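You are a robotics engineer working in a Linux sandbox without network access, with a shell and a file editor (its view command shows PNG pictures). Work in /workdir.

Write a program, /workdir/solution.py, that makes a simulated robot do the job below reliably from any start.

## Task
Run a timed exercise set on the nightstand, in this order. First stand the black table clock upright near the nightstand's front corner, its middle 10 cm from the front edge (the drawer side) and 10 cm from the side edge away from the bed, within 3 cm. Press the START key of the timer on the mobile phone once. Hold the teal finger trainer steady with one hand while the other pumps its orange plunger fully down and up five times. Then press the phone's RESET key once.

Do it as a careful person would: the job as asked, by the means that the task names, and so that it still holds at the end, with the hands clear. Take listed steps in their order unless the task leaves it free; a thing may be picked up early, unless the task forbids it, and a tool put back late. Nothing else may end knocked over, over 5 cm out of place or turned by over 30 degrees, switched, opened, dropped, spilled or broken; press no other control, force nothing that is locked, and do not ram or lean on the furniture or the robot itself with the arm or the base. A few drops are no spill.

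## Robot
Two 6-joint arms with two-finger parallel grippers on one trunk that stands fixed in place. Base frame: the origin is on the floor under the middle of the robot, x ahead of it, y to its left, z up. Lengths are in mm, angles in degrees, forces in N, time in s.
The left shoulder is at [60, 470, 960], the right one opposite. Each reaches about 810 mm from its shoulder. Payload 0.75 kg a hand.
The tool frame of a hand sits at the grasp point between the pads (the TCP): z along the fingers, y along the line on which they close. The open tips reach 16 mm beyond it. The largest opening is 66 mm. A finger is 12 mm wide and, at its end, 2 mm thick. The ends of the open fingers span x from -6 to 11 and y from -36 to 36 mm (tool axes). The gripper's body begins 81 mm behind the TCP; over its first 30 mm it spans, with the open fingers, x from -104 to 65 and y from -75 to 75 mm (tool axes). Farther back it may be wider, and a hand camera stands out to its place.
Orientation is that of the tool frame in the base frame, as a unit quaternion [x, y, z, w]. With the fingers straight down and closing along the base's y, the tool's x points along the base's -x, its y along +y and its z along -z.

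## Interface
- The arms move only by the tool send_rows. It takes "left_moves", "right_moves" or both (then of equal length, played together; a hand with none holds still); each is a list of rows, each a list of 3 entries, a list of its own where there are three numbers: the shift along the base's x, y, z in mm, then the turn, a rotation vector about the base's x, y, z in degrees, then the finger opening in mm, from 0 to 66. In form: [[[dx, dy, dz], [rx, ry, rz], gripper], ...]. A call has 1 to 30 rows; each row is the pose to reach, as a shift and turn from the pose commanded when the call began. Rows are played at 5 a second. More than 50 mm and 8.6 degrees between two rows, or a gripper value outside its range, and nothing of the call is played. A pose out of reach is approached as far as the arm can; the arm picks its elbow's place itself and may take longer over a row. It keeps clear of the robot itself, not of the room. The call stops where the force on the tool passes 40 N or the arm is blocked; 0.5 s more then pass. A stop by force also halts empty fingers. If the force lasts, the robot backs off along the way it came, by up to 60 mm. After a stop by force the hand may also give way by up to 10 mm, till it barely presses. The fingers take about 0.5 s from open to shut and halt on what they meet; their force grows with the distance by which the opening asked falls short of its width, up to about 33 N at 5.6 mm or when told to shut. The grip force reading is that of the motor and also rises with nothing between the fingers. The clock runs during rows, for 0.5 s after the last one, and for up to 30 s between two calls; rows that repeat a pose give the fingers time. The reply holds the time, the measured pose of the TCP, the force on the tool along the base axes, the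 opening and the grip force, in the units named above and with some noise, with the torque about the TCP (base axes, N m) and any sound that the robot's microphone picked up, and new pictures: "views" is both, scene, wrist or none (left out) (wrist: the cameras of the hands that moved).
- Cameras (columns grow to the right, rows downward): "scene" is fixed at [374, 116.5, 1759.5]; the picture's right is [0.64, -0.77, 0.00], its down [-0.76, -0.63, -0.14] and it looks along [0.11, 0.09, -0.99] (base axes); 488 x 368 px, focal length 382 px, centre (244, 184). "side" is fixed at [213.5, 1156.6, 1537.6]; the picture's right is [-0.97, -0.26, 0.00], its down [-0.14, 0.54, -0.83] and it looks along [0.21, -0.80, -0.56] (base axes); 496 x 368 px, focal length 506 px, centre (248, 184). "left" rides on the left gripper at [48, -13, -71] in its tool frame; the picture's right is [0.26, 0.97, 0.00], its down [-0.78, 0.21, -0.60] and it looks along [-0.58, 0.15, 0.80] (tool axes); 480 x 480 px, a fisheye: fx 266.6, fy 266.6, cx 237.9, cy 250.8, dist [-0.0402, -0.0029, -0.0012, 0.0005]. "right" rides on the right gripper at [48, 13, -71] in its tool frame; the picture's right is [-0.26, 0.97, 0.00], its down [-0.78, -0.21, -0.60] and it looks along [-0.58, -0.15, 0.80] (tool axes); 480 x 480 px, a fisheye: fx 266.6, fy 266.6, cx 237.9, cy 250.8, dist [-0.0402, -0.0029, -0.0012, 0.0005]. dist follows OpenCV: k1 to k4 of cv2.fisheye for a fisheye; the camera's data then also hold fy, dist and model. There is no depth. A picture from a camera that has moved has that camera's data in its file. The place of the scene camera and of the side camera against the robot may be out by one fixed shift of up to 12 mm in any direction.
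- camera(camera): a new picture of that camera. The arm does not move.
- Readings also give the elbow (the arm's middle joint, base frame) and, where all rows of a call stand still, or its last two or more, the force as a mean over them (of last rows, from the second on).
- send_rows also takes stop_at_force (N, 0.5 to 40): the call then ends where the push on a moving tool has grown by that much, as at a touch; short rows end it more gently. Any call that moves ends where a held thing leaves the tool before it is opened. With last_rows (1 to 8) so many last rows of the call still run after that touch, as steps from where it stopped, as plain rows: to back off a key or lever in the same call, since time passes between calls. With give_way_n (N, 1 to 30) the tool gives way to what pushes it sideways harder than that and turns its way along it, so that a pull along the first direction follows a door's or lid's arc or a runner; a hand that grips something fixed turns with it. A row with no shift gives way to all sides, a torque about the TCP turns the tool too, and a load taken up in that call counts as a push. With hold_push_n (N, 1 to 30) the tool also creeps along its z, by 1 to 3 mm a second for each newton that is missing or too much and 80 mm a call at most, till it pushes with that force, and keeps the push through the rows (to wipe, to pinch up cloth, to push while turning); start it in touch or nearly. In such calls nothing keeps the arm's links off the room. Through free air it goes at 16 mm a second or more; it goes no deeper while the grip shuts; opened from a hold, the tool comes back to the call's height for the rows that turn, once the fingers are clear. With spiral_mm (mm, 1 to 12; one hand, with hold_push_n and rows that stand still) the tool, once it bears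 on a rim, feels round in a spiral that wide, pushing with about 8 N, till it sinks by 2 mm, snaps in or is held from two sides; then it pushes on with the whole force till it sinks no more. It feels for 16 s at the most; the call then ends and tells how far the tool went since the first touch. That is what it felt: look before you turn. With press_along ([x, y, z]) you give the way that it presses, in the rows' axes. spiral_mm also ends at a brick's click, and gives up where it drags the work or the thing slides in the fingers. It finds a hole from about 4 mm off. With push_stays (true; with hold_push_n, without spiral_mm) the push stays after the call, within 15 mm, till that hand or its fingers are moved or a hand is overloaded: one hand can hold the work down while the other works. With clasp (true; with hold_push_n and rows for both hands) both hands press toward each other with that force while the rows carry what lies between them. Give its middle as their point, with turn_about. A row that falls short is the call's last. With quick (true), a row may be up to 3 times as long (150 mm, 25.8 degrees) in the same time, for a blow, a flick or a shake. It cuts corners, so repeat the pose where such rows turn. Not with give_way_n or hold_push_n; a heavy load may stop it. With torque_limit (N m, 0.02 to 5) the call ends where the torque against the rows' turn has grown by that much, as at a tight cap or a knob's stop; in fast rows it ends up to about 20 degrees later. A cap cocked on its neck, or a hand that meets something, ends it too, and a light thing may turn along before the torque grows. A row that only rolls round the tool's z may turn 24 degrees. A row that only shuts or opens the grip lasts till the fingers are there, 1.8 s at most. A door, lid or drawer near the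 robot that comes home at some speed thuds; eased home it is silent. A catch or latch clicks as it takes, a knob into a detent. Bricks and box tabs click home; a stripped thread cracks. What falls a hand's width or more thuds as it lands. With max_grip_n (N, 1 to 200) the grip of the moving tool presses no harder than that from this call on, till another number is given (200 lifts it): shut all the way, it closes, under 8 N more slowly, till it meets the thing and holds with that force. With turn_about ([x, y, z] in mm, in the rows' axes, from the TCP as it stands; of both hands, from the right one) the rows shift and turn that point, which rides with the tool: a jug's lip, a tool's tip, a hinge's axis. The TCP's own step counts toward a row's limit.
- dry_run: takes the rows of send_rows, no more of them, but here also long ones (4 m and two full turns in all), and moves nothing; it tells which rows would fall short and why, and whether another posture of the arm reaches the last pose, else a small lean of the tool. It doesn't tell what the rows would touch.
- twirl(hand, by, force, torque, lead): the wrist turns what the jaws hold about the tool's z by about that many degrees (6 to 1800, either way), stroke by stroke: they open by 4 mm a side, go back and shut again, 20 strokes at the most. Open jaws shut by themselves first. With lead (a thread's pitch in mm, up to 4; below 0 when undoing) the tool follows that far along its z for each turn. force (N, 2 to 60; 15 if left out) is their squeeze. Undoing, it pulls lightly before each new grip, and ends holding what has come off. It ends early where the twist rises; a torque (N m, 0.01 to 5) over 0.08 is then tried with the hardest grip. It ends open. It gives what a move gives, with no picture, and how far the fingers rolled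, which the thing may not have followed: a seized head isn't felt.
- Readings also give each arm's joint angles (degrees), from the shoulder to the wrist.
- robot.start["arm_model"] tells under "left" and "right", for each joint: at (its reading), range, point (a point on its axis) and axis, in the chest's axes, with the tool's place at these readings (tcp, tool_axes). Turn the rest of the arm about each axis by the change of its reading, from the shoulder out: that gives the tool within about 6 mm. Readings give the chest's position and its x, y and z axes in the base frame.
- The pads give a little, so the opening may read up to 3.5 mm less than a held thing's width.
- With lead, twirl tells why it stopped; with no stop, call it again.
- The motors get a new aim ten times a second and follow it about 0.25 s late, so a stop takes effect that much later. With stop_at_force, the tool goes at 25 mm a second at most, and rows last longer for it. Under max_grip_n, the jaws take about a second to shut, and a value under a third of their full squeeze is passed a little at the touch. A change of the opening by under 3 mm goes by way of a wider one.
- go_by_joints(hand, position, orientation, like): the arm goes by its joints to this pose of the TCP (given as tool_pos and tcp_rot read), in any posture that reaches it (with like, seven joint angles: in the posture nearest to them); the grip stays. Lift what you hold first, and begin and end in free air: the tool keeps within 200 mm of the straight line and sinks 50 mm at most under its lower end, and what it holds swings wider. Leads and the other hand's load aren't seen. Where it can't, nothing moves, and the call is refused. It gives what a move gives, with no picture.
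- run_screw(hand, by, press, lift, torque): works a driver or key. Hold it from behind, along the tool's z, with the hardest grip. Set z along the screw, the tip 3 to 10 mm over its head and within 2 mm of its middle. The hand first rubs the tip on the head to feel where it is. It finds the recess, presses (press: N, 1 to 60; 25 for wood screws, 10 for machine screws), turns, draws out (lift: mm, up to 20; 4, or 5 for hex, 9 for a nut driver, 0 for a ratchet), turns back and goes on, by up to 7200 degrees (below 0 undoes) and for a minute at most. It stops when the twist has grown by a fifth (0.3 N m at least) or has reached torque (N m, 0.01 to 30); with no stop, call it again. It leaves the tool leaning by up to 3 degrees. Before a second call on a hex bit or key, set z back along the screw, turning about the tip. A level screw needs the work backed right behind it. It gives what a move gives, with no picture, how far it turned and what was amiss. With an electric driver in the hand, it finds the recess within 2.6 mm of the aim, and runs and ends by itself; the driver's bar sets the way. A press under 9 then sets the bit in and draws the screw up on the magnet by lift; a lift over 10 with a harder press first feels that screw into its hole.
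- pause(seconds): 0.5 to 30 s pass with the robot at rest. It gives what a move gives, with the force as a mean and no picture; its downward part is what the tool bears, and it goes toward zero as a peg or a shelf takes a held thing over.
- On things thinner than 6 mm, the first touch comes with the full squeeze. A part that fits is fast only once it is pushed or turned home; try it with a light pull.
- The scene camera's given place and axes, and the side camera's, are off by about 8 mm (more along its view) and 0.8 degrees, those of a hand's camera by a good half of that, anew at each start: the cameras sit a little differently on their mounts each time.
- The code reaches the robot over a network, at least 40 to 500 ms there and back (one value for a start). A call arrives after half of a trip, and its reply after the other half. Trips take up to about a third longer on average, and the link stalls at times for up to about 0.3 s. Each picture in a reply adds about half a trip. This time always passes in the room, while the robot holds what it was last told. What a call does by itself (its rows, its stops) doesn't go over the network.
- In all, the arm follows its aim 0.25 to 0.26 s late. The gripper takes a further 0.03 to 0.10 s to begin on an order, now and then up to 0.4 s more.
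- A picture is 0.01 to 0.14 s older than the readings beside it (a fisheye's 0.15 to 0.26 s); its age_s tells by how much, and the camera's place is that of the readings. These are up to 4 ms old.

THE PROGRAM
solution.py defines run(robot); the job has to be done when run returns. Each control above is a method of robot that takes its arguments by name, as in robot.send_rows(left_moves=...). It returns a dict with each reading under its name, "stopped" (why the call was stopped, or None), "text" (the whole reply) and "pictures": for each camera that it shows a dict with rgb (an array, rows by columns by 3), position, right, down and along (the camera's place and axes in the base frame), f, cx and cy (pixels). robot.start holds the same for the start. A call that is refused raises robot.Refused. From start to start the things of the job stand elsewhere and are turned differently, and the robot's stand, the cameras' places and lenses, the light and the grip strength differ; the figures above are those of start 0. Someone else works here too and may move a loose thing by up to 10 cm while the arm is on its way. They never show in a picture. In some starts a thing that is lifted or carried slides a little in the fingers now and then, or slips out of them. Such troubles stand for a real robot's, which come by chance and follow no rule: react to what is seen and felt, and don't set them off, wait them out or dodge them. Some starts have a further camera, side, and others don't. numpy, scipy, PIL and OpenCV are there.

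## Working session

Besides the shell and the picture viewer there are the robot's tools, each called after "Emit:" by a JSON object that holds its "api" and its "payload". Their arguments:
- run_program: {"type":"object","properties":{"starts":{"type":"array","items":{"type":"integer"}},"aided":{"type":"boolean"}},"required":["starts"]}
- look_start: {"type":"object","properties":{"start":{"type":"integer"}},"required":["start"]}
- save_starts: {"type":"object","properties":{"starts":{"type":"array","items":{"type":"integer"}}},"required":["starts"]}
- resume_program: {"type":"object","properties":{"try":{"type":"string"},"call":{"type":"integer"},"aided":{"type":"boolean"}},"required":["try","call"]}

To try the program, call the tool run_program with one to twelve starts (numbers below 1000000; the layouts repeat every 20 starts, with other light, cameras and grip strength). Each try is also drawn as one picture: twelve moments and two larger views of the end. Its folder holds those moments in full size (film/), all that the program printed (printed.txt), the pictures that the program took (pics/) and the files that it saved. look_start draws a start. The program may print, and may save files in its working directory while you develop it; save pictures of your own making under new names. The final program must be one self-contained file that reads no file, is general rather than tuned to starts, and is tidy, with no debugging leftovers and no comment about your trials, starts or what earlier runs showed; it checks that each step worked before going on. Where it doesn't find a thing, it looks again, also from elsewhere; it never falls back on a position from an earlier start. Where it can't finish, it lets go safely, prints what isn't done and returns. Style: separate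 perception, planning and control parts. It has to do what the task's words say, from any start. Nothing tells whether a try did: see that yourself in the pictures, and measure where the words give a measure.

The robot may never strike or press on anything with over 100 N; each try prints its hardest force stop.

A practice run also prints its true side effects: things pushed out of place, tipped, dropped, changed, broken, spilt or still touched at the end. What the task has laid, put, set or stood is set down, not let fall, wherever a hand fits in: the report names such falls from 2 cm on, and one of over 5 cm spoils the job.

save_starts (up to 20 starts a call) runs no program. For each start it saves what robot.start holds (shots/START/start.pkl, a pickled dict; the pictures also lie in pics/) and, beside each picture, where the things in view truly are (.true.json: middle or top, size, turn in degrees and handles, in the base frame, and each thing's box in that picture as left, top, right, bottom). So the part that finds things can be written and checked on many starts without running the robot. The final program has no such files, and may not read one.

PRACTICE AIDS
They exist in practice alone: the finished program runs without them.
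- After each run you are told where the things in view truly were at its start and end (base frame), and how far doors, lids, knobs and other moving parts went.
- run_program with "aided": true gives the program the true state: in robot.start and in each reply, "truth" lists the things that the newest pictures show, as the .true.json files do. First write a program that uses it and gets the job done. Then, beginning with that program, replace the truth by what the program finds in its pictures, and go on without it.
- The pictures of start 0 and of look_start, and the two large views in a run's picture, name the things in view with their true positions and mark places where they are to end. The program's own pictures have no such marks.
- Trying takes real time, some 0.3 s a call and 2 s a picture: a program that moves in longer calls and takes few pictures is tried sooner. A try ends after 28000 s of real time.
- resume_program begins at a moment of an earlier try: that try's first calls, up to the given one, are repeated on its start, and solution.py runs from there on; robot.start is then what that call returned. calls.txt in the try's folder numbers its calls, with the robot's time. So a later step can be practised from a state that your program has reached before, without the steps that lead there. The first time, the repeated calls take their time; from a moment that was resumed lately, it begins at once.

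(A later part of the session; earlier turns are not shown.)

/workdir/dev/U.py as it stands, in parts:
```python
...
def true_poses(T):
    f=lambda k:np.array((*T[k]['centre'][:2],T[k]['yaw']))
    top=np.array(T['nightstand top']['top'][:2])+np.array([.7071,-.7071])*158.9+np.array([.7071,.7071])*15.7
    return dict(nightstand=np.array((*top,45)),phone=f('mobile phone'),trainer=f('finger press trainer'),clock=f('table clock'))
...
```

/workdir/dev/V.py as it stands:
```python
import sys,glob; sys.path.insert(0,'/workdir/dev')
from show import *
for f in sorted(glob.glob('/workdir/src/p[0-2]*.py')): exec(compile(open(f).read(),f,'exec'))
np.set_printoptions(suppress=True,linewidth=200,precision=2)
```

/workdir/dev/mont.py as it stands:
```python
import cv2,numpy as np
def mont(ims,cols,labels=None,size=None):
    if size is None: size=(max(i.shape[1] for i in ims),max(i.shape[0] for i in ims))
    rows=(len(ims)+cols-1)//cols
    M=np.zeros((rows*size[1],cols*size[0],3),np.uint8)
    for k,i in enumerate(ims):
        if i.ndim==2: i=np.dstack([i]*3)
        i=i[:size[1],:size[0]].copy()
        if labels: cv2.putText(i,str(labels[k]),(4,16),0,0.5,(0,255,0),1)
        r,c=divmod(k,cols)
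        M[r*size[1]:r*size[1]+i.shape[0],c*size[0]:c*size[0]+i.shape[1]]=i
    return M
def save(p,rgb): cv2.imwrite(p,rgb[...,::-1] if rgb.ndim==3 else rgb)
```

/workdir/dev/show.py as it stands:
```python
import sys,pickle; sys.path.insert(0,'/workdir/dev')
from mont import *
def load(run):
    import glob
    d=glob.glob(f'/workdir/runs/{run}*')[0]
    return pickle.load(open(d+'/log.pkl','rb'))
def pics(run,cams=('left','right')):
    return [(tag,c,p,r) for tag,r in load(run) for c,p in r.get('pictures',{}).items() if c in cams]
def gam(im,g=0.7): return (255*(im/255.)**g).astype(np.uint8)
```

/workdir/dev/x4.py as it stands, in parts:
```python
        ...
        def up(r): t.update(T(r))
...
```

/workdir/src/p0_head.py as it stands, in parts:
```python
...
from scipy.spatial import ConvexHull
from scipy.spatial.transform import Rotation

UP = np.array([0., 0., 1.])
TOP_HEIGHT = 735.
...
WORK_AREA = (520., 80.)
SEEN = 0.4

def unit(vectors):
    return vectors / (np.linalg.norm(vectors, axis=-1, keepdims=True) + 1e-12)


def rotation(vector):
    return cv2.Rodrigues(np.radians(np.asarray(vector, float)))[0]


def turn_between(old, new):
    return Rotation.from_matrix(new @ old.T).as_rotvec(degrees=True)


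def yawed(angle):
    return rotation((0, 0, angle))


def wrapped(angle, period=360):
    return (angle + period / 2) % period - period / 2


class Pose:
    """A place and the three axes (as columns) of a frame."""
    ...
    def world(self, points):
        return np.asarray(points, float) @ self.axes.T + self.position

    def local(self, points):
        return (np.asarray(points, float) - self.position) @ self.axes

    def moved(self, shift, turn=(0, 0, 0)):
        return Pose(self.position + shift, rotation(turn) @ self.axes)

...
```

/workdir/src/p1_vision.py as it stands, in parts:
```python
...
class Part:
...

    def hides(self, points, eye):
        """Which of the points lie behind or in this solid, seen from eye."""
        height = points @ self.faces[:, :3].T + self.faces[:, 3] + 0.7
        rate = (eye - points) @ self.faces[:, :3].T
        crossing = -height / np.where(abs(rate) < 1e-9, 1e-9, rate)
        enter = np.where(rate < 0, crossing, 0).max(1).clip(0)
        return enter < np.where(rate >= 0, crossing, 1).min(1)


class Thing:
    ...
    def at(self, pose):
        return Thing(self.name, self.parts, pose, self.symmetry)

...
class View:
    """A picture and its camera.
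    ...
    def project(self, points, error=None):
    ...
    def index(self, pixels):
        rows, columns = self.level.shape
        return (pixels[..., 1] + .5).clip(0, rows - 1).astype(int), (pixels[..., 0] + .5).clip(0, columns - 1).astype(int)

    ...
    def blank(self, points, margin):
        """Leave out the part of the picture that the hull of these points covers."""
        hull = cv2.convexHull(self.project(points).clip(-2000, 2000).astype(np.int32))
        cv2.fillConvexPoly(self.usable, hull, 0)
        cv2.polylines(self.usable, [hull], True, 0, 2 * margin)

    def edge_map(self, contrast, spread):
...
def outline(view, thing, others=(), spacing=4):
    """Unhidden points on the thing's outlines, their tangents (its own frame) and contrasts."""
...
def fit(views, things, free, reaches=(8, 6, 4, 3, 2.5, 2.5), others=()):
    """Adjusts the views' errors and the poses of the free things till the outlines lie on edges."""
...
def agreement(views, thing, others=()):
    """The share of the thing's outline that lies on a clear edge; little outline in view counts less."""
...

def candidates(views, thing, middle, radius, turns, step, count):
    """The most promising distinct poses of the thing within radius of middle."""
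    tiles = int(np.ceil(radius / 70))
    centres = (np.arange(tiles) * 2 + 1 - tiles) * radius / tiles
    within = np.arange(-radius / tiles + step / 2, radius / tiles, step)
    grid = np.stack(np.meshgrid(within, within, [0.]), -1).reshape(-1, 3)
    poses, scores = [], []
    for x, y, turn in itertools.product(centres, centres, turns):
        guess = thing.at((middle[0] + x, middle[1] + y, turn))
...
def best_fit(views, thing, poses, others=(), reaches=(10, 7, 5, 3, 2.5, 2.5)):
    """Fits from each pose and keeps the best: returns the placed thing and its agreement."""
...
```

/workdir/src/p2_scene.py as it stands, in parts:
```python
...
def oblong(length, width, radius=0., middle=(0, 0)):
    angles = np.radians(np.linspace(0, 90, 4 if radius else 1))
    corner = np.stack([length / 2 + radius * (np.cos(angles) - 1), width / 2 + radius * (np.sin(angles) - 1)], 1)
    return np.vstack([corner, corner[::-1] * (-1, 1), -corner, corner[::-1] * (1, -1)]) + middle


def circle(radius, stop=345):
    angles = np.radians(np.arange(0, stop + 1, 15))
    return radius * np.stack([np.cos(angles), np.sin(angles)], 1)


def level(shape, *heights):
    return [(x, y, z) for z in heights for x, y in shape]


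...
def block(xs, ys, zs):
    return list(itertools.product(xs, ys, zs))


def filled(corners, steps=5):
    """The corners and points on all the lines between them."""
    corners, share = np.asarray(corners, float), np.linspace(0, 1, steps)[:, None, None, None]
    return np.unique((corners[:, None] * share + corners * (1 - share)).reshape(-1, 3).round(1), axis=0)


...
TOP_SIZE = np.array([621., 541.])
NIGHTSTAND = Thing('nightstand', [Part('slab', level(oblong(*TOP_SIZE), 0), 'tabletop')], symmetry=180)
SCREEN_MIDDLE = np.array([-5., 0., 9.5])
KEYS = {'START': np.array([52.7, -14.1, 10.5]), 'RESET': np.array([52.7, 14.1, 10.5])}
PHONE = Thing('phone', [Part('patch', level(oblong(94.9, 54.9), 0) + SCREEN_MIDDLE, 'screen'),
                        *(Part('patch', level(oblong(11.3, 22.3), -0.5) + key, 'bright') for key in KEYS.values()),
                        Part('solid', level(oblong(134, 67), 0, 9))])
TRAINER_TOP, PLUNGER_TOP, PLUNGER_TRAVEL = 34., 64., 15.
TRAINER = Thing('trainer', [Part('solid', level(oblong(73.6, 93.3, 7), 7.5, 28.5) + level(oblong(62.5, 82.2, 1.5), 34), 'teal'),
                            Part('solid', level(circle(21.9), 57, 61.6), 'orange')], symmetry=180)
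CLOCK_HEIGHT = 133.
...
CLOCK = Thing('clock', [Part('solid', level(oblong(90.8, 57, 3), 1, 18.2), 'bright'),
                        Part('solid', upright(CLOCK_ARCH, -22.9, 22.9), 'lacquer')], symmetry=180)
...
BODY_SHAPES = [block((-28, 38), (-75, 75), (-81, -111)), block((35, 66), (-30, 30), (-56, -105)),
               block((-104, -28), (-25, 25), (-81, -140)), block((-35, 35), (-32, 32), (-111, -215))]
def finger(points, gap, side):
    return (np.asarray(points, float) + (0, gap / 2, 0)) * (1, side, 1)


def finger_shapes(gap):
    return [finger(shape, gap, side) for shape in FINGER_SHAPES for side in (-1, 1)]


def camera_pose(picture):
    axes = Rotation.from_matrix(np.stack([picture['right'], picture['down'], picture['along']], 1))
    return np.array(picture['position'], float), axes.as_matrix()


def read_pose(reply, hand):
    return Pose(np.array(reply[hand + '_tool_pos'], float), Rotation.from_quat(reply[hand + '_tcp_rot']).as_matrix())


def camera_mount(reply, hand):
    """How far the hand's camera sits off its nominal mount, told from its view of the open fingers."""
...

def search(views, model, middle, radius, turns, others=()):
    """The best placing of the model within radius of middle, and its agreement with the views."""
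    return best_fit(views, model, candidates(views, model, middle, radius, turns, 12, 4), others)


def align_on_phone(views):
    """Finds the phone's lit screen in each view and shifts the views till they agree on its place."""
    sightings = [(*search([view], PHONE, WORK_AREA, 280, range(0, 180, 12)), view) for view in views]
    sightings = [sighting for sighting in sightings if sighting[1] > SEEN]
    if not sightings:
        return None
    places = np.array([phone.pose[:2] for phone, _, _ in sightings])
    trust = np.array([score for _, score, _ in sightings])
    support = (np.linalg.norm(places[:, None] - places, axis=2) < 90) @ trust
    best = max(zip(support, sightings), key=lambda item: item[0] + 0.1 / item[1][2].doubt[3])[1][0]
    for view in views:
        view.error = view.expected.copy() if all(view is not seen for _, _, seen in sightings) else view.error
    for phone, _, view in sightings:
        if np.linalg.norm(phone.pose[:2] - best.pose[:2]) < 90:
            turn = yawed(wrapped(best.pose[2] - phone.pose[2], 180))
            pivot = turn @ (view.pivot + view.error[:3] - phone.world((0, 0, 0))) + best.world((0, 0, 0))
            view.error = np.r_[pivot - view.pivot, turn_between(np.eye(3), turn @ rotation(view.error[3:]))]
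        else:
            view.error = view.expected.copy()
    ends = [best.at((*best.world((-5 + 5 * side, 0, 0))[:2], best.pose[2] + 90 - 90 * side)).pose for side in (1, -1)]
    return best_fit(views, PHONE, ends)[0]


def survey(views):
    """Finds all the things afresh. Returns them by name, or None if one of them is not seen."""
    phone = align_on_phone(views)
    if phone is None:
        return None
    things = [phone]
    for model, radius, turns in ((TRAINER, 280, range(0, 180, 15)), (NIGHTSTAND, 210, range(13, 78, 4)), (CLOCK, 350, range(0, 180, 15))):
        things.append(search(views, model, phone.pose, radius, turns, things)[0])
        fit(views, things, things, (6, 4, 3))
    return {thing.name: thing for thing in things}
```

View /workdir/dev/a.png

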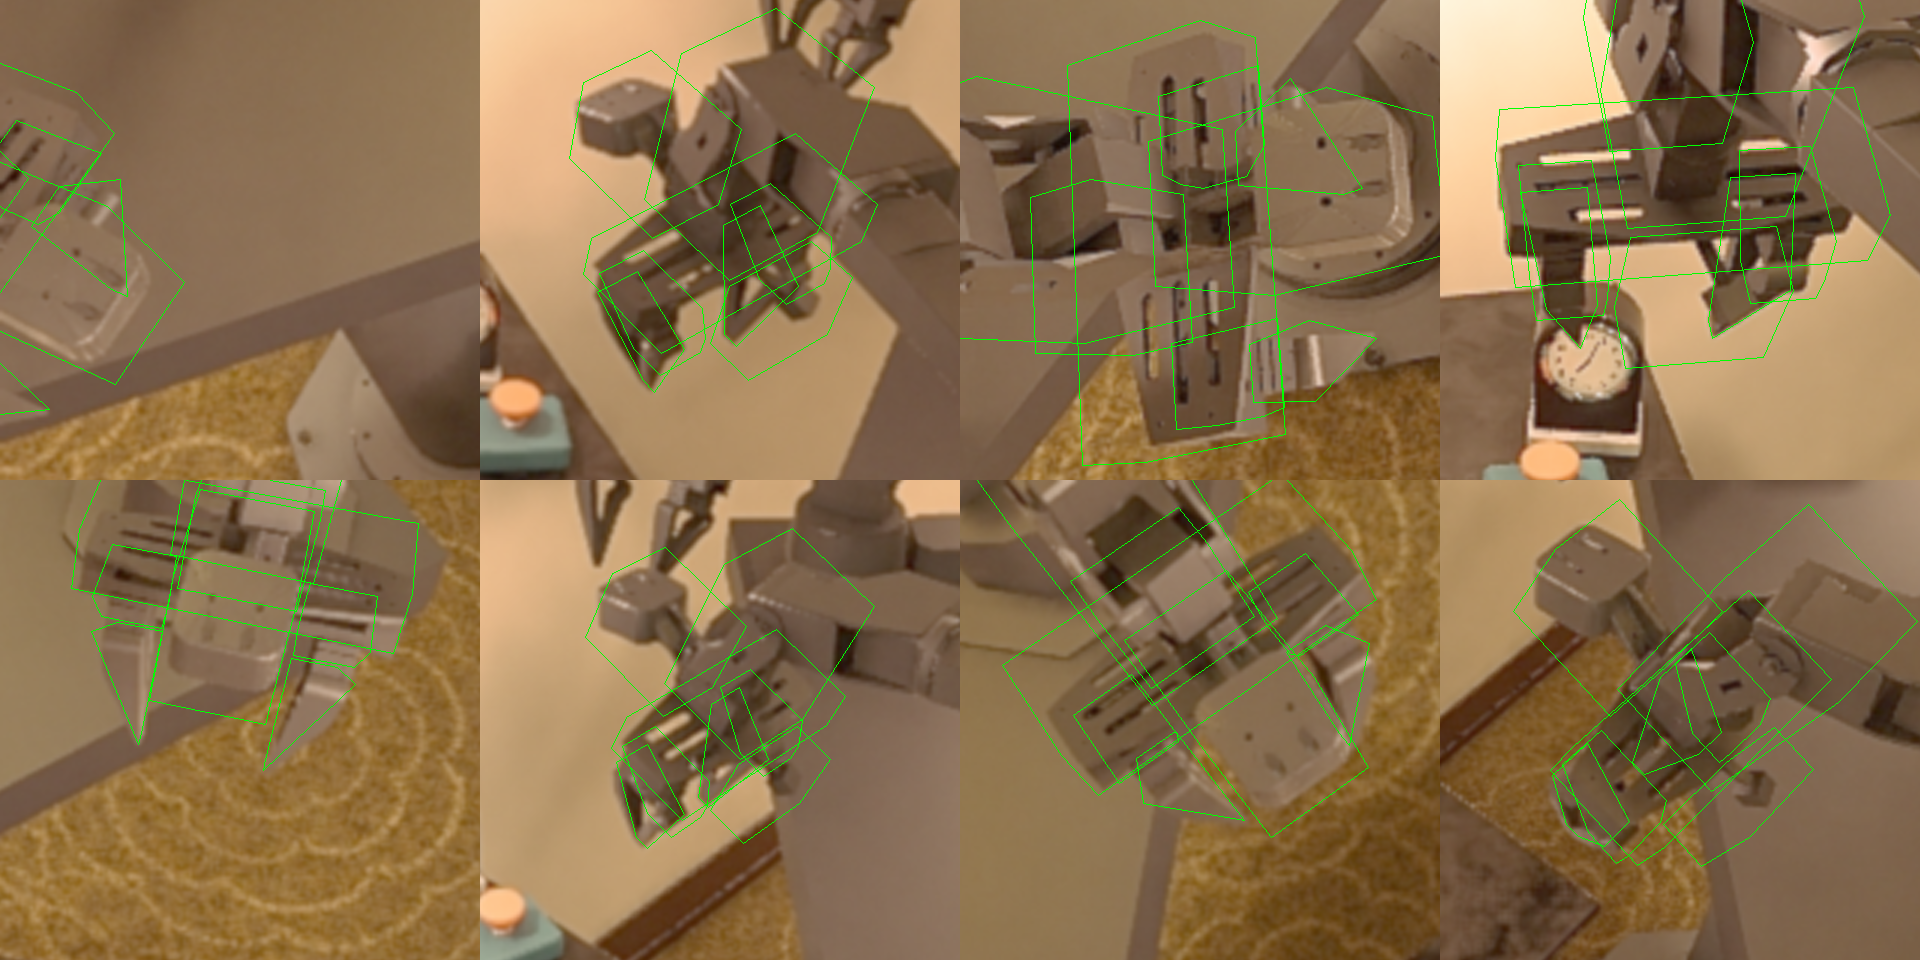

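```bash
cd /workdir && python - <<'EOF'
p='/workdir/src/p2_scene.py'; s=open(p).read()
a=s.index("def search(views")
s=s[:a]+'''def search(views, model, middle, radius, turns, others=()):
    """The best placing of the model within radius of middle, and its agreement with the views."""
    return best_fit(views, model, candidates(views, model, middle, radius, turns, 12, 4), others)


def align_on_phone(views):
    """Finds the phone's lit screen in each view, and shifts the views till they agree on its place."""
    phones, scores = zip(*(search([view], PHONE, WORK_AREA, 280, range(0, 180, 12)) for view in views))
    places, trust = np.array([phone.pose[:2] for phone in phones]), np.where(np.array(scores) > SEEN, scores, 0)
    backed = (np.linalg.norm(places[:, None] - places, axis=2) < 90) * trust
    chosen = np.argmax(backed.sum(1) + [0.1 / view.doubt[3] for view in views] * (trust > 0))
    best = phones[chosen]
    for view, phone, backing in zip(views, phones, backed[chosen]):
        turn = yawed(wrapped(best.pose[2] - phone.pose[2], 180))
        pivot = best.world(SCREEN_MIDDLE) + turn @ (view.pivot + view.error[:3] - phone.world(SCREEN_MIDDLE))
        aligned = np.r_[pivot - view.pivot, turn_between(np.eye(3), turn @ rotation(view.error[3:]))]
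        view.error = aligned if backing else view.expected.copy()
    return best_fit(views, PHONE, [best.pose, (*best.world(2 * SCREEN_MIDDLE)[:2], best.pose[2] + 180)])[0]


def find_all(views):
    things = [align_on_phone(views)]
    for model, radius, turns in ((TRAINER, 280, range(0, 180, 15)), (NIGHTSTAND, 210, range(13, 78, 4)),
                                 (CLOCK, 350, range(0, 180, 15))):
        things.append(search(views, model, things[0].pose, radius, turns, things)[0])
        fit(views, things, things, (6, 4, 3))
    return things


def share_seen(views, thing, things):
    """The agreement in the two views that show the thing best."""
    return np.mean(sorted(agreement([view], thing, things) for view in views)[-2:])


class Scene:
    """Where the things are, and how far each hand truly lies from its readings."""

    def __init__(self):
        self.things = {}
        self.mounts = {hand: np.zeros(6) for hand in HANDS}
        self.errors = {hand: np.zeros(6) for hand in HANDS}

    def true_pose(self, reading, hand):
        return reading.moved(self.errors[hand][:3], self.errors[hand][3:])

    def reading_for(self, pose, hand):
        return pose.moved(-self.errors[hand][:3], -self.errors[hand][3:])

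    def view(self, reply, camera, tracking=False):
        """The camera's picture with the hands left out. In tracking, a hand's error changes little."""
        picture = reply['pictures'][camera]
        position, axes = camera_pose(picture)
        if camera in HANDS:
            tool, mount = read_pose(reply, camera), self.mounts[camera]
            belief = (self.errors[camera], [5, 5, 5, 1.5, 1.5, 1.5]) if tracking else (np.zeros(6), [6, 6, 6, 3, 3, 3])
            view = View(picture, position + tool.axes @ mount[:3], rotation(tool.axes @ mount[3:]) @ axes, tool.position, *belief)
        else:
            view = View(picture, position, axes, position, np.zeros(6), [9, 9, 11, .6, .6, .6])
        for hand in HANDS:
            shapes, tool = finger_shapes(reply[hand + '_finger_gap']), read_pose(reply, hand)
            if hand == camera:
                tool = tool.moved(view.error[:3], view.error[3:])
            else:
                shapes, tool = shapes + BODY_SHAPES, self.true_pose(tool, hand)
            for shape in shapes:
                view.blank(tool.world(filled(shape)), 4)
        return view

    def calibrate(self, reply, hand):
        """Learns the mount of the hand's camera; False if the fingers do not stand out."""
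        score, mount = camera_mount(reply, hand)
        if score > 0.55:
            self.mounts[hand] = mount
        return score > 0.55

    def survey(self, replies):
        """Finds all things afresh in the cameras' replies. Returns the names of those not seen."""
        views = {camera: self.view(reply, camera) for camera, reply in replies.items()}
        things = find_all(list(views.values()))
        self.things = {thing.name: thing for thing in things if share_seen(views.values(), thing, things) > SEEN}
        for hand in HANDS:
            self.errors[hand] = views[hand].error
        return [thing.name for thing in things if thing.name not in self.things]

    def track(self, reply, hand, name):
        """Refines the hand's error and the named thing's place; False if things are not as known."""
        view = self.view(reply, hand, tracking=True)
        things = [thing.at(thing.pose) for thing in self.things.values()]
        wanted = [thing for thing in things if thing.name == name]
        fit([view], things, [], (24, 16, 10, 6, 4))
        fit([view], things, wanted, (10, 6, 4, 3, 2.5))
        for thing in things:
            plain = thing.name != 'nightstand' and points_in_view(view, thing, things) > 60
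            if agreement([view], thing, things) < (SEEN if thing in wanted else 0.2 if plain else 0):
                return False
        self.things, self.errors[hand] = {thing.name: thing for thing in things}, view.error
        return True
'''
open(p,'w').write(s)
p='/workdir/src/p1_vision.py'; s=open(p).read()
s=s.replace('''        hull = cv2.convexHull(self.project(points).clip(-2000, 2000).astype(np.int32))
        cv2.fillConvexPoly(self.usable, hull, 0)
        cv2.polylines(self.usable, [hull], True, 0, 2 * margin)
''','''        position, axes = self.pose()
        points = points[(points - position) @ axes[:, 2] > -10]
        if len(points):
            hull = cv2.convexHull(self.project(points).clip(-2000, 2000).astype(np.int32))
            cv2.fillConvexPoly(self.usable, hull, 0)
            cv2.polylines(self.usable, [hull], True, 0, 2 * margin)
''')
s=s.replace('''def candidates(views''','''def points_in_view(view, thing, others):
    return view.usable[view.index(view.project(thing.world(outline(view, thing, others)[0])))].sum()


def candidates(views''')
s=s.replace('''    def hides(self, points, eye):''','''    def distance(self, points):
        """How far the points lie outside this solid, at the least."""
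        return (points @ self.faces[:, :3].T + self.faces[:, 3]).max(-1)

    def hides(self, points, eye):''')
open(p,'w').write(s)
p='/workdir/src/p0_head.py'; s=open(p).read()
s=s.replace("UP = np","HANDS = ('left', 'right')\nUP = np"); open(p,'w').write(s)
EOF
cat > src/p3_plan.py <<'EOF'


# =============================================================================
# Planning: poses of the hands that are in reach and clear of things
# =============================================================================

TIP = np.array([10., 0., 16.])  # the corner of the shut fingers that touches, in the tool frame
GRASP_HEIGHT = 100.
STANDOFF = 80.  # how far from the grasp the open hand takes its last look
HOVER = 30.  # how far above a thing the fingertips take their last look
TRAVEL_HEIGHT = TOP_HEIGHT + CLOCK_HEIGHT + 45
CARRY_LIFT = PLUNGER_TOP + 25
GOAL = np.array([100 - TOP_SIZE[0] / 2, TOP_SIZE[1] / 2 - 100, 0])

# Balls (x, y, z, radius) round a hand, with room for its errors.
FINGER_BALLS = np.array([(6, 1, 10, 7), (3, 4, -5, 13), (1, 9, -25, 21), (5, 12, -52, 30)], float)
BODY_BALLS = np.array([*((5, y, -99, 33) for y in (-54, -27, 0, 27, 54)), (50, 0, -76, 30), (-45, 0, -118, 28),
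                       (-82, 0, -106, 36), (0, 0, -140, 42), (0, 0, -190, 46)], float)


def hand_axes(heading, tilt, roll=0):
    """Fingers that lean by tilt from straight down toward heading; unrolled, they close level."""
    return yawed(heading) @ rotation((0, 180 - tilt, 0)) @ yawed(roll)


class Arm:
    """The geometry of one arm."""

    def __init__(self, start, hand):
        model = start['arm_model'][hand]
        chest = Pose(start['chest position'], np.transpose(start['chest axes']))
        joints = chest.world([model['point'][1], model['point'][3], model['point'][5], model['tcp']])
        self.shoulder = joints[0]
        self.upper_arm, self.forearm, self.hand = np.linalg.norm(np.diff(joints, axis=0), axis=1)

    def heading(self, point):
        return np.degrees(np.arctan2(point[1] - self.shoulder[1], point[0] - self.shoulder[0]))

    def wrist(self, pose):
        return pose.world((0, 0, -self.hand))

    def shoulder_axis(self, pose):
        return unit(np.cross(self.wrist(pose) - self.shoulder, UP))

    def elbow(self, pose):
        span = self.wrist(pose) - self.shoulder
        length = np.linalg.norm(span)
        cosine = (self.upper_arm ** 2 + length ** 2 - self.forearm ** 2) / (2 * self.upper_arm * length)
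        turn = rotation(self.shoulder_axis(pose) * np.degrees(np.arccos(min(cosine, 1))))
        return self.shoulder + turn @ unit(span) * self.upper_arm

    def spare_reach(self, pose):
        return self.upper_arm + self.forearm - np.linalg.norm(self.wrist(pose) - self.shoulder)

    def strain(self, pose):
        """A cost for a nearly straight elbow, or for a wrist that is nearly straight or near its stop."""
        bend = np.degrees(np.arccos(unit(self.wrist(pose) - self.elbow(pose)) @ pose.axes[:, 2]))
        spare = self.spare_reach(pose)
        return 0.3 * max(0, 30 - spare) + 5 * max(0, 10 - spare) + 0.5 * max(0, 18 - bend, 5 * (bend - 95))

    def swung(self, pose, rise):
        """The pose raised by the shoulder joint alone, so that the other joints' friction plays no part."""
        axis, span = self.shoulder_axis(pose), pose.position - self.shoulder
        radius = np.linalg.norm(np.cross(axis, span))
        turn = axis * np.degrees(np.arcsin((span[2] + rise) / radius) - np.arcsin(span[2] / radius))
        return pose.moved(rotation(turn) @ span - span, turn)

    def above(self, pose, height):
        """The pose lifted till the fingertips are at that height: swung at first, then straight up."""
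        rise = max(0, height - pose.world(TIP)[2])
        return self.swung(pose, min(rise, 60)).moved(UP * max(0, rise - 60))

    def balls(self, pose, gap=0):
        fingers = [np.c_[finger(FINGER_BALLS[:, :3], gap, side), FINGER_BALLS[:, 3]] for side in (-1, 1)]
        hand = np.vstack([*fingers, BODY_BALLS])
        forearm = np.linspace(self.wrist(pose), self.elbow(pose), 7)[1:]
        return np.vstack([np.c_[pose.world(hand[:, :3]), hand[:, 3]], np.c_[forearm, np.full(6, 45)]])


def clearance(balls, things, touched=None):
    """The least room between the balls and the things, but for the part that is to be touched."""
    return min((part.distance(thing.local(balls[:, :3])) - balls[:, 3]).min()
               for thing in things for part in thing.parts if part.kind == 'solid' and part is not touched)


def crowding(room):
    return max(0, 15 - room) + 3 * max(0, 3 - room)


def touch_options(scene, hand, arm, points, touched):
    """Ways to come down on one of the points with shut fingers, as (cost, pose, balls), best first."""
    options = []
    for point, aside, tilt, roll in itertools.product(points, range(-60, 61, 20), range(15, 56, 8), (-50, -25, 0, 25, 50)):
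        axes = hand_axes(arm.heading(point) + aside, tilt, roll)
        pose = Pose(point - axes @ TIP, axes)
        cost = arm.strain(scene.reading_for(pose, hand)) + 0.04 * abs(aside) + 0.05 * abs(roll) + 0.1 * abs(tilt - 23)
        if cost < 40:
            way = [pose, *(arm.above(pose, height) for height in (point[2] + 50, TRAVEL_HEIGHT))]
            balls = np.vstack([arm.balls(stage) for stage in way])
            options.append((cost + crowding(clearance(balls, scene.things.values(), touched)), pose, balls))
    return sorted(options, key=lambda option: option[0])


def cheapest(options, what):
    """The plan of the best (cost, plan) option, if it is good enough."""
    cost, plan = min(options, key=lambda option: option[0], default=(np.inf, None))
    if cost > 80:
        raise Failure(f'no clear way in reach to {what}')
    return plan


def plan_key(scene, hand, arm, key):
    """The axes of the hand for pressing the key."""
    options = touch_options(scene, hand, arm, [scene.things['phone'].world(KEYS[key])], PHONE.parts[-1])
    return cheapest([(cost, pose.axes) for cost, pose, _ in options], f'the {key} key')


def plan_exercise(scene, arms, holder, pumper):
    """The spot on the trainer (its own frame) and the axes for holding it, and the axes for pumping."""
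    trainer = scene.things['trainer']
    spots = trainer.world(block((-22, 0, 22), (-33, 33), (TRAINER_TOP,)))
    holds = touch_options(scene, holder, arms[holder], spots, TRAINER.parts[0])[:80]
    pumps = touch_options(scene, pumper, arms[pumper], [trainer.world(PLUNGER_TOP * UP)], TRAINER.parts[1])[:80]
    options = []
    for hold_cost, hold, _ in holds:
        holding = arms[holder].balls(hold)
        for pump_cost, pump, way in pumps:
            pumping = np.vstack([way, arms[pumper].balls(pump.moved(-PLUNGER_TRAVEL * UP))])
            room = (cdist(holding[:, :3], pumping[:, :3]) - holding[:, 3:] - pumping[:, 3]).min()
            options.append((hold_cost + pump_cost + 2 * crowding(room), (trainer.local(hold.world(TIP)), hold.axes, pump.axes)))
    return cheapest(options, 'hold and pump the trainer')


def grasp_pose(clock, heading, tilt):
    """The hand across the clock's thickness, from the end that suits the heading."""
    return Pose(clock.world(GRASP_HEIGHT * UP), hand_axes(heading + wrapped(clock.pose[2] - heading, 180), tilt))


def plan_clock(scene, hand, arm):
    """The heading and tilt for grasping the clock, and the hand's pose for setting it down."""
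    clock, nightstand = scene.things['clock'], scene.things['nightstand']
    others = [thing for thing in scene.things.values() if thing is not clock]
    foot = np.c_[filled(level(oblong(91, 57), 5)), np.zeros(len(filled(level(oblong(91, 57), 5))))]
    heading, options = arm.heading(clock.pose), []
    heading += wrapped(clock.pose[2] - heading, 180)
    for tilt in range(26, 65, 3):
        grasp = grasp_pose(clock, heading, tilt)
        grasp_cost = arm.strain(scene.reading_for(grasp, hand)) + crowding(clearance(arm.balls(grasp, 66), others))
        for offset, aside in itertools.product([(0, 0), *circle(12)[::3]], range(-30, 31, 10)):
            place = nightstand.world(GOAL + (*offset, 0))
            placed = clock.at((*place[:2], arm.heading(place) + aside))
            pose = grasp_pose(placed, placed.pose[2], tilt)
            room = clearance(np.vstack([arm.balls(pose, 66), np.c_[placed.world(foot[:, :3]), foot[:, 3]]]), others)
            cost = arm.strain(scene.reading_for(pose, hand)) + crowding(room) + 0.8 * np.hypot(*offset)
            options.append((grasp_cost + cost + 0.1 * abs(placed.pose[2] - heading) + 0.1 * tilt, (heading, tilt, pose)))
    return cheapest(options, 'move the clock')
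EOF
python - <<'EOF'
p='/workdir/src/p0_head.py'; s=open(p).read()
s=s.replace("from scipy.spatial.transform","from scipy.spatial.distance import cdist\nfrom scipy.spatial.transform")
s=s.replace("def unit(",'class Failure(Exception):\n    """A step of the job cannot be done."""\n\n\ndef unit(')
open(p,'w').write(s)
EOF
sed -i 's/p\[0-2\]/p[0-3]/' dev/V.py
cat > dev/tplan.py <<'EOF'
from U import *
import json,time
def layout(k):
    T={}
    for f in glob.glob(f'shots/{k}/pics/*.true.json'):
        for t in json.load(open(f))['things']: T[t['name']]=t
    if 'mobile phone' not in T: T['mobile phone']=dict(centre=np.array(T['nightstand top']['top'])+(14,-114,0),yaw=-45)
    return true_poses(T)
def desc(arm,pose):
    z=pose.axes[:,2]; h=np.degrees(np.arctan2(z[1],z[0])); t=np.degrees(np.arccos(-z[2]))
    roll=turn_between(np.eye(3),hand_axes(h,t).T@pose.axes)[2]
    bend=np.degrees(np.arccos(unit(arm.wrist(pose)-arm.elbow(pose))@z))
    return f"h{h:.0f}({h-arm.heading(pose.position):.0f}) t{t:.0f} r{roll:.0f} sp{arm.spare_reach(pose):.0f} b{bend:.0f}"
if __name__=='__main__':
  start=pickle.load(open('shots/0/start.pkl','rb')); arms={h:Arm(start,h) for h in HANDS}
  for k in range(20):
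    TP=layout(k); sc=Scene(); sc.things={m.name:m.at(TP[m.name]) for m in(PHONE,TRAINER,CLOCK,NIGHTSTAND)}
    t0=time.time(); h,t,pose=plan_clock(sc,'right',arms['right']); t1=time.time()
    s=f"{k} pick {desc(arms['right'],grasp_pose(sc.things['clock'],h,t))} | put {desc(arms['right'],pose)} off {np.linalg.norm(pose.position[:2]-sc.things['nightstand'].world(GOAL)[:2]):.0f}"
    sc.things['clock']=CLOCK.at((*pose.position[:2],np.degrees(np.arctan2(pose.axes[1,2],pose.axes[0,2]))))
    ax=plan_key(sc,'left',arms['left'],'START'); p=Pose(sc.things['phone'].world(KEYS['START'])-ax@TIP,ax); t2=time.time()
    s+=f" | key {desc(arms['left'],p)} c{clearance(arms['left'].balls(p),sc.things.values(),PHONE.parts[-1]):.0f}"
    spot,ha,pa=plan_exercise(sc,arms,'right','left'); tr=sc.things['trainer']; t3=time.time()
    H=Pose(tr.world(spot)-ha@TIP,ha); P=Pose(tr.world((0,0,49))-pa@TIP,pa); a=arms['right'].balls(H); b=arms['left'].balls(P)
    s+=f"\n    hold {spot[:2].round()} {desc(arms['right'],H)} c{clearance(a,sc.things.values(),TRAINER.parts[0]):.0f} | pump {desc(arms['left'],P)} c{clearance(b,[sc.things['clock']]):.0f} mutual {(cdist(a[:,:3],b[:,:3])-a[:,3:]-b[:,3]).min():.0f}  T {t1-t0:.1f} {t2-t1:.1f} {t3-t2:.1f}"
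    print(s)
EOF
python dev/tplan.py
```

```text
0 pick h31(-9) t41 r0 sp113 b18 | put h40(-20) t41 r0 sp28 b39 off 0 | key h-34(-0) t31 r-0 sp54 b32 c17
    hold [22. 33.] h86(41) t55 r25 sp55 b43 c14 | pump h-44(-0) t15 r-25 sp39 b58 c14 mutual 15  T 0.2 0.1 1.4
1 pick h31(-14) t50 r-0 sp63 b20 | put h44(-20) t50 r0 sp35 b30 off 0 | key h-33(-0) t23 r0 sp76 b36 c27
    hold [22. 33.] h71(21) t55 r50 sp143 b25 c15 | pump h-89(-40) t23 r0 sp96 b46 c12 mutual 24  T 0.2 0.1 1.6
2 pick h31(-11) t59 r0 sp146 b18 | put h34(-30) t59 r0 sp35 b36 off 0 | key h-33(-0) t23 r0 sp76 b36 c24
    hold [-22.  33.] h33(-20) t55 r50 sp143 b24 c15 | pump h-87(-40) t15 r-0 sp81 b53 c15 mutual 16  T 0.2 0.1 1.5
3 pick h31(-8) t29 r0 sp60 b41 | put h31(-30) t29 r0 sp36 b52 off 0 | key h-39(0) t23 r-0 sp35 b46 c24
    hold [-22.  33.] h48(1) t55 r50 sp193 b21 c14 | pump h-49(-1) t15 r-50 sp36 b58 c4 mutual 21  T 0.2 0.1 1.6
4 pick h31(-12) t59 r0 sp142 b18 | put h34(-30) t59 r0 sp35 b36 off 0 | key h-33(-0) t23 r0 sp76 b36 c28
    hold [-22.  33.] h72(20) t55 r-25 sp151 b24 c14 | pump h-67(-20) t23 r0 sp98 b39 c17 mutual 22  T 0.2 0.1 1.6
5 pick h31(-7) t62 r0 sp85 b11 | put h39(-20) t62 r0 sp21 b26 off 0 | key h-30(0) t31 r-0 sp43 b35 c25
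    hold [ 22. -33.] h67(21) t55 r50 sp109 b23 c15 | pump h-84(-40) t23 r0 sp48 b55 c16 mutual 29  T 0.2 0.1 1.4
6 pick h31(-18) t56 r0 sp151 b21 | put h47(-20) t56 r0 sp29 b27 off 0 | key h-32(0) t23 r0 sp125 b28 c28
    hold [22. 33.] h41(-21) t55 r-50 sp130 b24 c15 | pump h-88(-40) t23 r0 sp150 b38 c7 mutual 19  T 0.2 0.1 1.5
7 pick h31(-12) t47 r-0 sp62 b22 | put h44(-20) t47 r0 sp29 b34 off 0 | key h-33(-0) t23 r0 sp76 b36 c24
    hold [22. 33.] h90(41) t55 r50 sp64 b43 c15 | pump h-46(0) t15 r0 sp78 b49 c20 mutual 16  T 0.2 0.1 1.5
8 pick h31(-11) t62 r0 sp130 b19 | put h34(-30) t62 r0 sp39 b35 off 0 | key h-33(-0) t23 r0 sp76 b36 c24
    hold [ 22. -33.] h73(20) t55 r-25 sp135 b23 c14 | pump h-86(-40) t23 r0 sp89 b47 c16 mutual 19  T 0.2 0.1 1.5
9 pick h31(-9) t41 r0 sp101 b20 | put h40(-20) t41 r0 sp28 b39 off 0 | key h-34(-0) t31 r-0 sp54 b32 c30
    hold [22. 33.] h51(-0) t55 r-25 sp173 b18 c14 | pump h-88(-40) t23 r0 sp46 b55 c8 mutual 17  T 0.2 0.1 1.6
10 pick h31(-11) t47 r0 sp79 b18 | put h44(-20) t47 r0 sp29 b34 off 0 | key h-33(-0) t23 r0 sp76 b36 c27
    hold [-22. -33.] h38(-21) t55 r-50 sp139 b25 c15 | pump h-108(-60) t15 r-25 sp73 b59 c16 mutual 23  T 0.2 0.1 1.6
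11 pick h31(-16) t56 r0 sp93 b18 | put h47(-20) t56 r0 sp29 b27 off 0 | key h-32(0) t23 r0 sp125 b28 c33
    hold [-22.  33.] h37(-20) t47 r50 sp133 b18 c14 | pump h-88(-40) t23 r0 sp138 b40 c10 mutual 20  T 0.2 0.1 1.5
12 pick h31(-14) t59 r0 sp131 b19 | put h34(-30) t59 r0 sp35 b36 off 0 | key h-33(-0) t23 r0 sp76 b36 c24
    hold [22. 33.] h71(21) t55 r25 sp106 b22 c14 | pump h-44(-0) t15 r-25 sp92 b47 c13 mutual 19  T 0.2 0.1 1.4
13 pick h31(-16) t59 r0 sp96 b18 | put h47(-20) t59 r0 sp34 b25 off 0 | key h-32(0) t23 r0 sp125 b28 c24
    hold [-22. -33.] h74(21) t47 r50 sp65 b24 c14 | pump h-62(-20) t23 r0 sp148 b32 c17 mutual 19  T 0.2 0.1 1.3
14 pick h31(-11) t59 r0 sp160 b19 | put h34(-30) t59 r0 sp35 b36 off 0 | key h-33(-0) t23 r0 sp76 b36 c18
    hold [ 22. -33.] h34(-20) t55 r0 sp102 b22 c13 | pump h-103(-60) t31 r-25 sp77 b56 c10 mutual 31  T 0.2 0.1 1.4
15 pick h31(-13) t50 r0 sp65 b19 | put h44(-20) t50 r0 sp35 b30 off 0 | key h-33(-0) t23 r0 sp76 b36 c24
    hold [ 22. -33.] h70(21) t55 r50 sp132 b24 c15 | pump h-46(0) t23 r0 sp100 b36 c17 mutual 23  T 0.3 0.1 1.6
16 pick h31(-8) t41 r0 sp117 b17 | put h40(-20) t41 r0 sp28 b39 off 0 | key h-34(-0) t31 r-0 sp54 b32 c30
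    hold [ 22. -33.] h45(1) t55 r50 sp195 b22 c15 | pump h-70(-20) t23 r0 sp33 b52 c35 mutual 22  T 0.3 0.1 1.7
17 pick h31(-14) t59 r0 sp121 b18 | put h34(-30) t59 r0 sp35 b36 off 0 | key h-33(-0) t23 r0 sp76 b36 c18
    hold [-22.  33.] h32(-20) t55 r50 sp95 b21 c15 | pump h-102(-60) t23 r0 sp81 b56 c1 mutual 28  T 0.2 0.1 1.3
18 pick h31(-7) t41 r0 sp110 b18 | put h40(-20) t41 r0 sp28 b39 off 0 | key h-34(-0) t31 r0 sp54 b32 c17
    hold [ 22. -33.] h67(21) t55 r25 sp95 b22 c14 | pump h-42(-0) t15 r-25 sp37 b58 c15 mutual 15  T 0.2 0.1 1.4
19 pick h31(-12) t35 r0 sp85 b30 | put h35(-30) t35 r0 sp36 b48 off 0 | key h-38(0) t23 r0 sp84 b35 c24
    hold [-22. -33.] h69(21) t55 r50 sp156 b26 c15 | pump h-50(0) t23 r0 sp94 b37 c20 mutual 26  T 0.2 0.1 1.7
```

```bash
cd /workdir && python - <<'EOF'
import sys; sys.path.insert(0,'dev')
from show import *
for tag,r in load('006_start4')[:3]: print(tag,list(r.keys()))
for tag,r in load('004_start0'):
    if 'heard' in r.get('text',''): print(tag,[l for l in r['text'].split('\n') if 'heard' in l],[k for k in r if 'hear' in k or 'sound' in k])
    if r.get('stopped'): print(tag,r['stopped'])
EOF
cat > src/p4_control.py <<'EOF'


# =============================================================================
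# Control: moving one hand
# =============================================================================

OPEN, SHUT = 66., 0.
SAG = 32.  # how far a rising arm stays under its command
CLOCK_SAG = 12.  # and how much farther with the clock in the hand


class Upset(Exception):
    """Something was not as expected; the step has to look again and start over."""


class Hand:
    """Moves one arm. Poses are true ones; commands are in the terms of the arm's readings."""

    def __init__(self, robot, scene, name):
        self.robot, self.scene, self.name = robot, scene, name
        self.arm = Arm(robot.start, name)
        self.reply = robot.start
        self.command = self.reading
        self.opening = OPEN
        self.clicks = 0

    @property
    def reading(self):
        return read_pose(self.reply, self.name)

    @property
    def pose(self):
        return self.scene.true_pose(self.reading, self.name)

    @property
    def tip(self):
        return self.pose.world(TIP)

    @property
    def gap(self):
        return self.reply[self.name + '_finger_gap']

    @property
    def lag(self):
        """How far the hand stays above its command; it grows with the push on what it touches."""
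        return self.reading.position[2] - self.command.position[2]

    def command_for(self, pose, rise=0.):
        return self.arm.swung(self.scene.reading_for(pose, self.name), rise)

    def play(self, commands, opening=None, pace=35., rest=1, look=False):
        """Goes through the commands on straight lines, at pace mm a row."""
        self.opening = self.opening if opening is None else opening
        path = []
        for start, end in zip([self.command, *commands], commands):
            shift, turn = start.to(end)
            count = int(max(np.linalg.norm(shift) / pace, np.linalg.norm(turn) / 7)) + 1
            path += [start.moved(shift * k / count, turn * k / count) for k in range(1, count + 1)]
        path += path[-1:] * rest
        for first in range(0, len(path), 30):
            part = path[first:first + 30]
            rows = [[shift.tolist(), turn.tolist(), self.opening] for shift, turn in map(self.command.to, part)]
            views = 'wrist' if look and first + 30 >= len(path) else 'none'
            self.reply = self.robot.send_rows(**{self.name + '_moves': rows}, views=views)
            self.clicks += sum(line.count('click') for line in self.reply['text'].splitlines() if line.startswith('heard'))
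            self.command = self.reading if self.reply['stopped'] else part[-1]
            if self.reply['stopped']:
                raise Upset(f"the {self.name} hand was stopped: {self.reply['stopped']}")

    def swing(self, rise, **options):
        self.play([self.arm.swung(self.command, rise)], **options)

    def travel(self, pose, **options):
        """Rises clear of all things, then goes across to the pose."""
        way = [self.command_for(pose, SAG)]
        if self.tip[2] < TRAVEL_HEIGHT - 20:
            clear = self.arm.above(self.pose, TRAVEL_HEIGHT)
            way[:0] = [self.arm.swung(self.command, self.lag + SAG + 15), self.command_for(clear, SAG)]
        self.play(way, **options)

    def check(self, name):
        """Tracks the named thing in the picture of the last move."""
        if not self.scene.track(self.reply, self.name, name):
            raise Upset(f'the {name} or a thing beside it is not where it was')

    def steer(self, name, miss, tolerance):
        """Shifts the hand, looking each time, till the miss that it measures is small."""
        for _ in range(8):
            self.check(name)
            if np.linalg.norm(miss()) < tolerance:
                return
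            if np.linalg.norm(miss()) > 35:
                break
            self.play([self.command.moved(miss())], rest=2, look=True)
        raise Upset(f'the {self.name} hand does not settle at the {name}')

    def hover(self, name, spot, axes):
        """Brings the shut fingertips to where a swing down lands them on the spot of the named thing."""
        def target():
            return self.scene.things[name].world(spot)

        def above(height):
            return self.arm.above(Pose(target() - axes @ TIP, axes), height)

        def miss():
            return (target() - self.arm.swung(self.pose, target()[2] - self.tip[2]).world(TIP)) * (1, 1, 0)

        self.travel(above(TRAVEL_HEIGHT), opening=SHUT, rest=2, look=True)
        self.check(name)
        self.play([self.command_for(above(target()[2] + height)) for height in (60, HOVER)], rest=2, look=True)
        free_lag = self.lag
        self.steer(name, miss, 2.)
        return free_lag
EOF
cat > src/p5_job.py <<'EOF'


# =============================================================================
# Control: the job
# =============================================================================

# Poses from which the hands' cameras see the tabletop; the later ones serve for looking again.
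LOOKOUTS = [{'left': Pose((300, 370, 1030), hand_axes(-55, 38)), 'right': Pose((340, -80, 1040), hand_axes(45, 27))},
            {'left': Pose((400, 330, 1010), hand_axes(-70, 35)), 'right': Pose((380, -60, 1000), hand_axes(30, 30))},
            {'left': Pose((260, 260, 1060), hand_axes(-35, 35)), 'right': Pose((400, -130, 1060), hand_axes(70, 32))}]
# Poses in which the open fingers stand out against the wall.
FINGER_CHECKS = {'left': [Pose((310, 360, 1040), hand_axes(-60, tilt)) for tilt in (58, 68)],
                 'right': [Pose((370, -130, 1060), hand_axes(heading, 55)) for heading in (10, -5)]}


class Job:
    def __init__(self, robot):
        self.robot, self.scene = robot, Scene()
        self.left, self.right = (Hand(robot, self.scene, name) for name in HANDS)
        self.hands = (self.left, self.right)
        self.strokes = 0

    def calibrate_cameras(self):
        for hand in self.hands:
            for pose in FINGER_CHECKS[hand.name]:
                hand.travel(pose, rest=2, look=True)
                if self.scene.calibrate(hand.reply, hand.name):
                    break

    def look_around(self):
        for lookout in LOOKOUTS:
            for hand in self.hands:
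                hand.travel(lookout[hand.name], opening=OPEN, rest=2)
            replies = {camera: self.robot.camera(camera=camera) for camera in self.robot.start['pictures']}
            missing = self.scene.survey({camera: {**self.right.reply, **reply} for camera, reply in replies.items()})
            if not missing:
                return
        raise Failure('cannot find the ' + ' and the '.join(missing))

    def attempt(self, step, *arguments):
        """Runs the step; after an upset, it looks around and runs it again."""
        for _ in range(4):
            try:
                return step(*arguments)
            except Upset as upset:
                print(f'Looking again: {upset}.')
                self.look_around()
        raise Failure('too many upsets')

    def clock_miss(self):
        return np.linalg.norm(self.scene.things['clock'].pose[:2] - self.scene.things['nightstand'].world(GOAL)[:2])

    def grasp_clock(self, heading, tilt):
        hand = self.right

        def backed(distance):
            grasp = grasp_pose(self.scene.things['clock'], heading, tilt)
            return grasp.moved(-distance * grasp.axes[:, 2])

        def miss():
            across = backed(0).axes[:, 1]
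            return across * (across @ (backed(0).position - hand.pose.position))

        hand.travel(backed(STANDOFF + 70), opening=OPEN, rest=2, look=True)
        hand.check('clock')
        hand.play([hand.command_for(backed(STANDOFF))], rest=2, look=True)
        hand.steer('clock', miss, 2.)
        hand.play([hand.command.moved(*hand.pose.to(backed(0)))], pace=15, rest=2, look=True)
        hand.play([hand.command], opening=SHUT, rest=5, look=True)
        if not 38 < hand.gap < 58:
            raise Upset('the fingers did not close on the clock')

    def move_clock(self):
        hand = self.right
        if self.clock_miss() < 20:
            return
        heading, tilt, place = plan_clock(self.scene, hand.name, hand.arm)
        self.grasp_clock(heading, tilt)
        grasp = hand.pose
        held_at = grasp.local(self.scene.things['clock'].world(GRASP_HEIGHT * UP))
        upright_grasp = grasp_pose(self.scene.things['clock'], heading, tilt)
        place = Pose(place.position - place.axes @ held_at, place.axes @ upright_grasp.axes.T @ grasp.axes)
        sag = SAG + CLOCK_SAG
        hand.play([hand.arm.swung(hand.command, sag), hand.command_for(grasp.moved(CARRY_LIFT * UP), sag)], pace=20, look=True)
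        over = hand.arm.above(place, place.world(TIP)[2] + CARRY_LIFT)
        hand.play([hand.command_for(over, sag)], pace=25, look=True)
        hand.play([hand.command_for(place, 35)], pace=15, rest=2, look=True)
        for _ in range(8):
            hand.swing(-6, pace=4, rest=2)
        hand.play([hand.command], opening=OPEN, rest=3, look=True)
        self.look_around()
        if self.clock_miss() > 20:
            raise Upset('the clock stands off its place')

    def press_key(self, key):
        hand = self.left
        axes = plan_key(self.scene, hand.name, hand.arm, key)
        free_lag = hand.hover('phone', KEYS[key], axes)
        hand.clicks = 0
        while not hand.clicks and hand.lag < free_lag + 25:
            hand.swing(-max(hand.tip[2] - TOP_HEIGHT - KEYS[key][2], 4), pace=10, rest=1)
        hand.swing(hand.lag + SAG + HOVER, rest=2, look=True)
        if not hand.clicks:
            raise Upset(f'the {key} key did not click')

    def exercise(self):
        holder, pumper = self.right, self.left
        spot, holding, pumping = plan_exercise(self.scene, {hand.name: hand.arm for hand in self.hands}, holder.name, pumper.name)
        pumper.travel(LOOKOUTS[0][pumper.name])
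        free_lag = holder.hover('trainer', spot, holding)
        while holder.lag < free_lag + 22:
            holder.swing(-max(holder.tip[2] - TOP_HEIGHT - TRAINER_TOP, 8), pace=10)
        holder.play([holder.command], look=True)
        free_lag = pumper.hover('trainer', PLUNGER_TOP * UP, pumping)
        while pumper.lag < free_lag + 30:
            pumper.swing(-max(pumper.tip[2] - TOP_HEIGHT - PLUNGER_TOP, 6), pace=10)
        pumper.play([pumper.command], look=True)
        stroke = pumper.lag + SAG + PLUNGER_TRAVEL + 8
        for k in range(4):
            pumper.swing(stroke, look=k == 0)
            pumper.swing(-stroke, pace=20, look=k == 3)
        pumper.swing(stroke + 20, look=True)
        pumper.travel(LOOKOUTS[0][pumper.name])
        holder.travel(LOOKOUTS[0][holder.name], look=True)

    def run(self):
        self.calibrate_cameras()
        self.look_around()
        self.attempt(self.move_clock)
        self.attempt(self.press_key, 'START')
        self.attempt(self.exercise)
        self.attempt(self.press_key, 'RESET')
        self.left.travel(LOOKOUTS[0]['left'])


def run(robot):
    Job(robot).run()
EOF
cat > dev/wrap.py <<'EOF'


# ---- development logging ----
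import pickle, sys, time, traceback
LOG = []
class Spy:
    def __init__(self, robot):
        self._r = robot; self.start = robot.start; self.Refused = robot.Refused; LOG.append(('start', robot.start))
    def __getattr__(self, name):
        f = getattr(self._r, name)
        def call(**kw):
            fr = sys._getframe(1); names = []; hand = None; job = None
            while fr is not None and fr.f_code.co_name != 'run':
                me = fr.f_locals.get('self')
                if isinstance(me, Hand) and hand is None: hand = me; part = fr.f_locals.get('part')
                if isinstance(me, Job): job = me
                if fr.f_code.co_name not in ('play', 'attempt', '<dictcomp>'): names.append(fr.f_code.co_name)
                fr = fr.f_back
            r = f(**kw); d = dict(r); d['kw'] = kw
            if job:
                d['things'] = {n: t.pose.copy() for n, t in job.scene.things.items()}
                d['errors'] = dict(job.scene.errors); d['mounts'] = dict(job.scene.mounts)
            if hand and name == 'send_rows': d['hand'] = hand.name; d['cmd'] = (part[-1].position, part[-1].axes)
            LOG.append(('/'.join(names[::-1]), d))
            return r
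        return call
_run = run
def run(robot):
    try: _run(Spy(robot))
    except Exception: traceback.print_exc(file=sys.stdout)
    finally: pickle.dump(LOG, open('log.pkl', 'wb'))
EOF
cat > dev/build.sh <<'EOF'
cd /workdir; if [ "$1" = final ]; then cat src/p*.py > solution.py; else cat src/p*.py dev/wrap.py $1 > solution.py; fi; python -m py_compile solution.py && wc -l solution.py; rm -rf __pycache__
EOF
cat > dev/log.py <<'EOF'
from U import *
def show(run,pat='',lo=0,hi=999):
    import re
    for i,(tag,r) in enumerate(load(run)):
        if 'hand' not in r or not re.search(pat,tag) or not lo<=i<=hi: continue
        h=r['hand']; p=read_pose(r,h); e=r['errors'][h]; tp=p.moved(e[:3],e[3:]); c=Pose(*r['cmd']); d,w=c.to(p)
        f=lambda v,k=1:' '.join(f'{x:6.{k}f}' for x in v)
        heard=[l for l in r['text'].split('\n') if 'heard' in l]
        now=[f"{t['name'][:9]}={t['now']}" for t in r.get('truth',[]) if t.get('now')]
        print(f"{i:3d} {r['time']:5.1f} {tag[-24:]:24s} {h[0]} tip{f(tp.world(TIP))} |lag{f(d)} |F{f(r[h+'_contact_force'],0)} g{r[h+'_finger_gap']:.1f}",*heard,*now,r['stopped'] or '','P' if r.get('pictures') else '')
if __name__=='__main__': show(sys.argv[1],*sys.argv[2:3],*map(int,sys.argv[3:]))
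EOF
sh dev/build.sh
```

```text
start ['stopped', 'text', 'time', 'left_tool_pos', 'left_tcp_rot', 'left_contact_force', 'left_wrist_torque', 'left_finger_gap', 'left_gripper_force', 'left_joint angles', 'left_elbow', 'right_tool_pos', 'right_tcp_rot', 'right_contact_force', 'right_wrist_torque', 'right_finger_gap', 'right_gripper_force', 'right_joint angles', 'right_elbow', 'chest position', 'chest axes', 'truth', 'pictures', 'arm_model']
survey ['stopped', 'text', 'time', 'left_tool_pos', 'left_tcp_rot', 'left_contact_force', 'left_wrist_torque', 'left_finger_gap', 'left_gripper_force', 'left_joint angles', 'left_elbow', 'right_tool_pos', 'right_tcp_rot', 'right_contact_force', 'right_wrist_torque', 'right_finger_gap', 'right_gripper_force', 'right_joint angles', 'right_elbow', "left joints allow a turn about the tool's z of", "right joints allow a turn about the tool's z of", 'chest position', 'chest axes', 'truth', 'pictures']
survey ['stopped', 'text', 'taken', 'truth', 'pictures']
k0 ['heard: click'] ['heard']
k-5 ['heard: click'] ['heard']
k-30 stopped in row 1 (left hand): the force on the tool passed its limit at 40 N (the readings are from after the stop); the commanded pose is now the measured one
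u0 ['heard: click, click'] ['heard']
u15 ['heard: click, click'] ['heard']
p-70 stopped in row 1 (left hand): the force on the tool passed its limit at 40 N (the readings are from after the stop); the commanded pose is now the measured one
1007 solution.py
```

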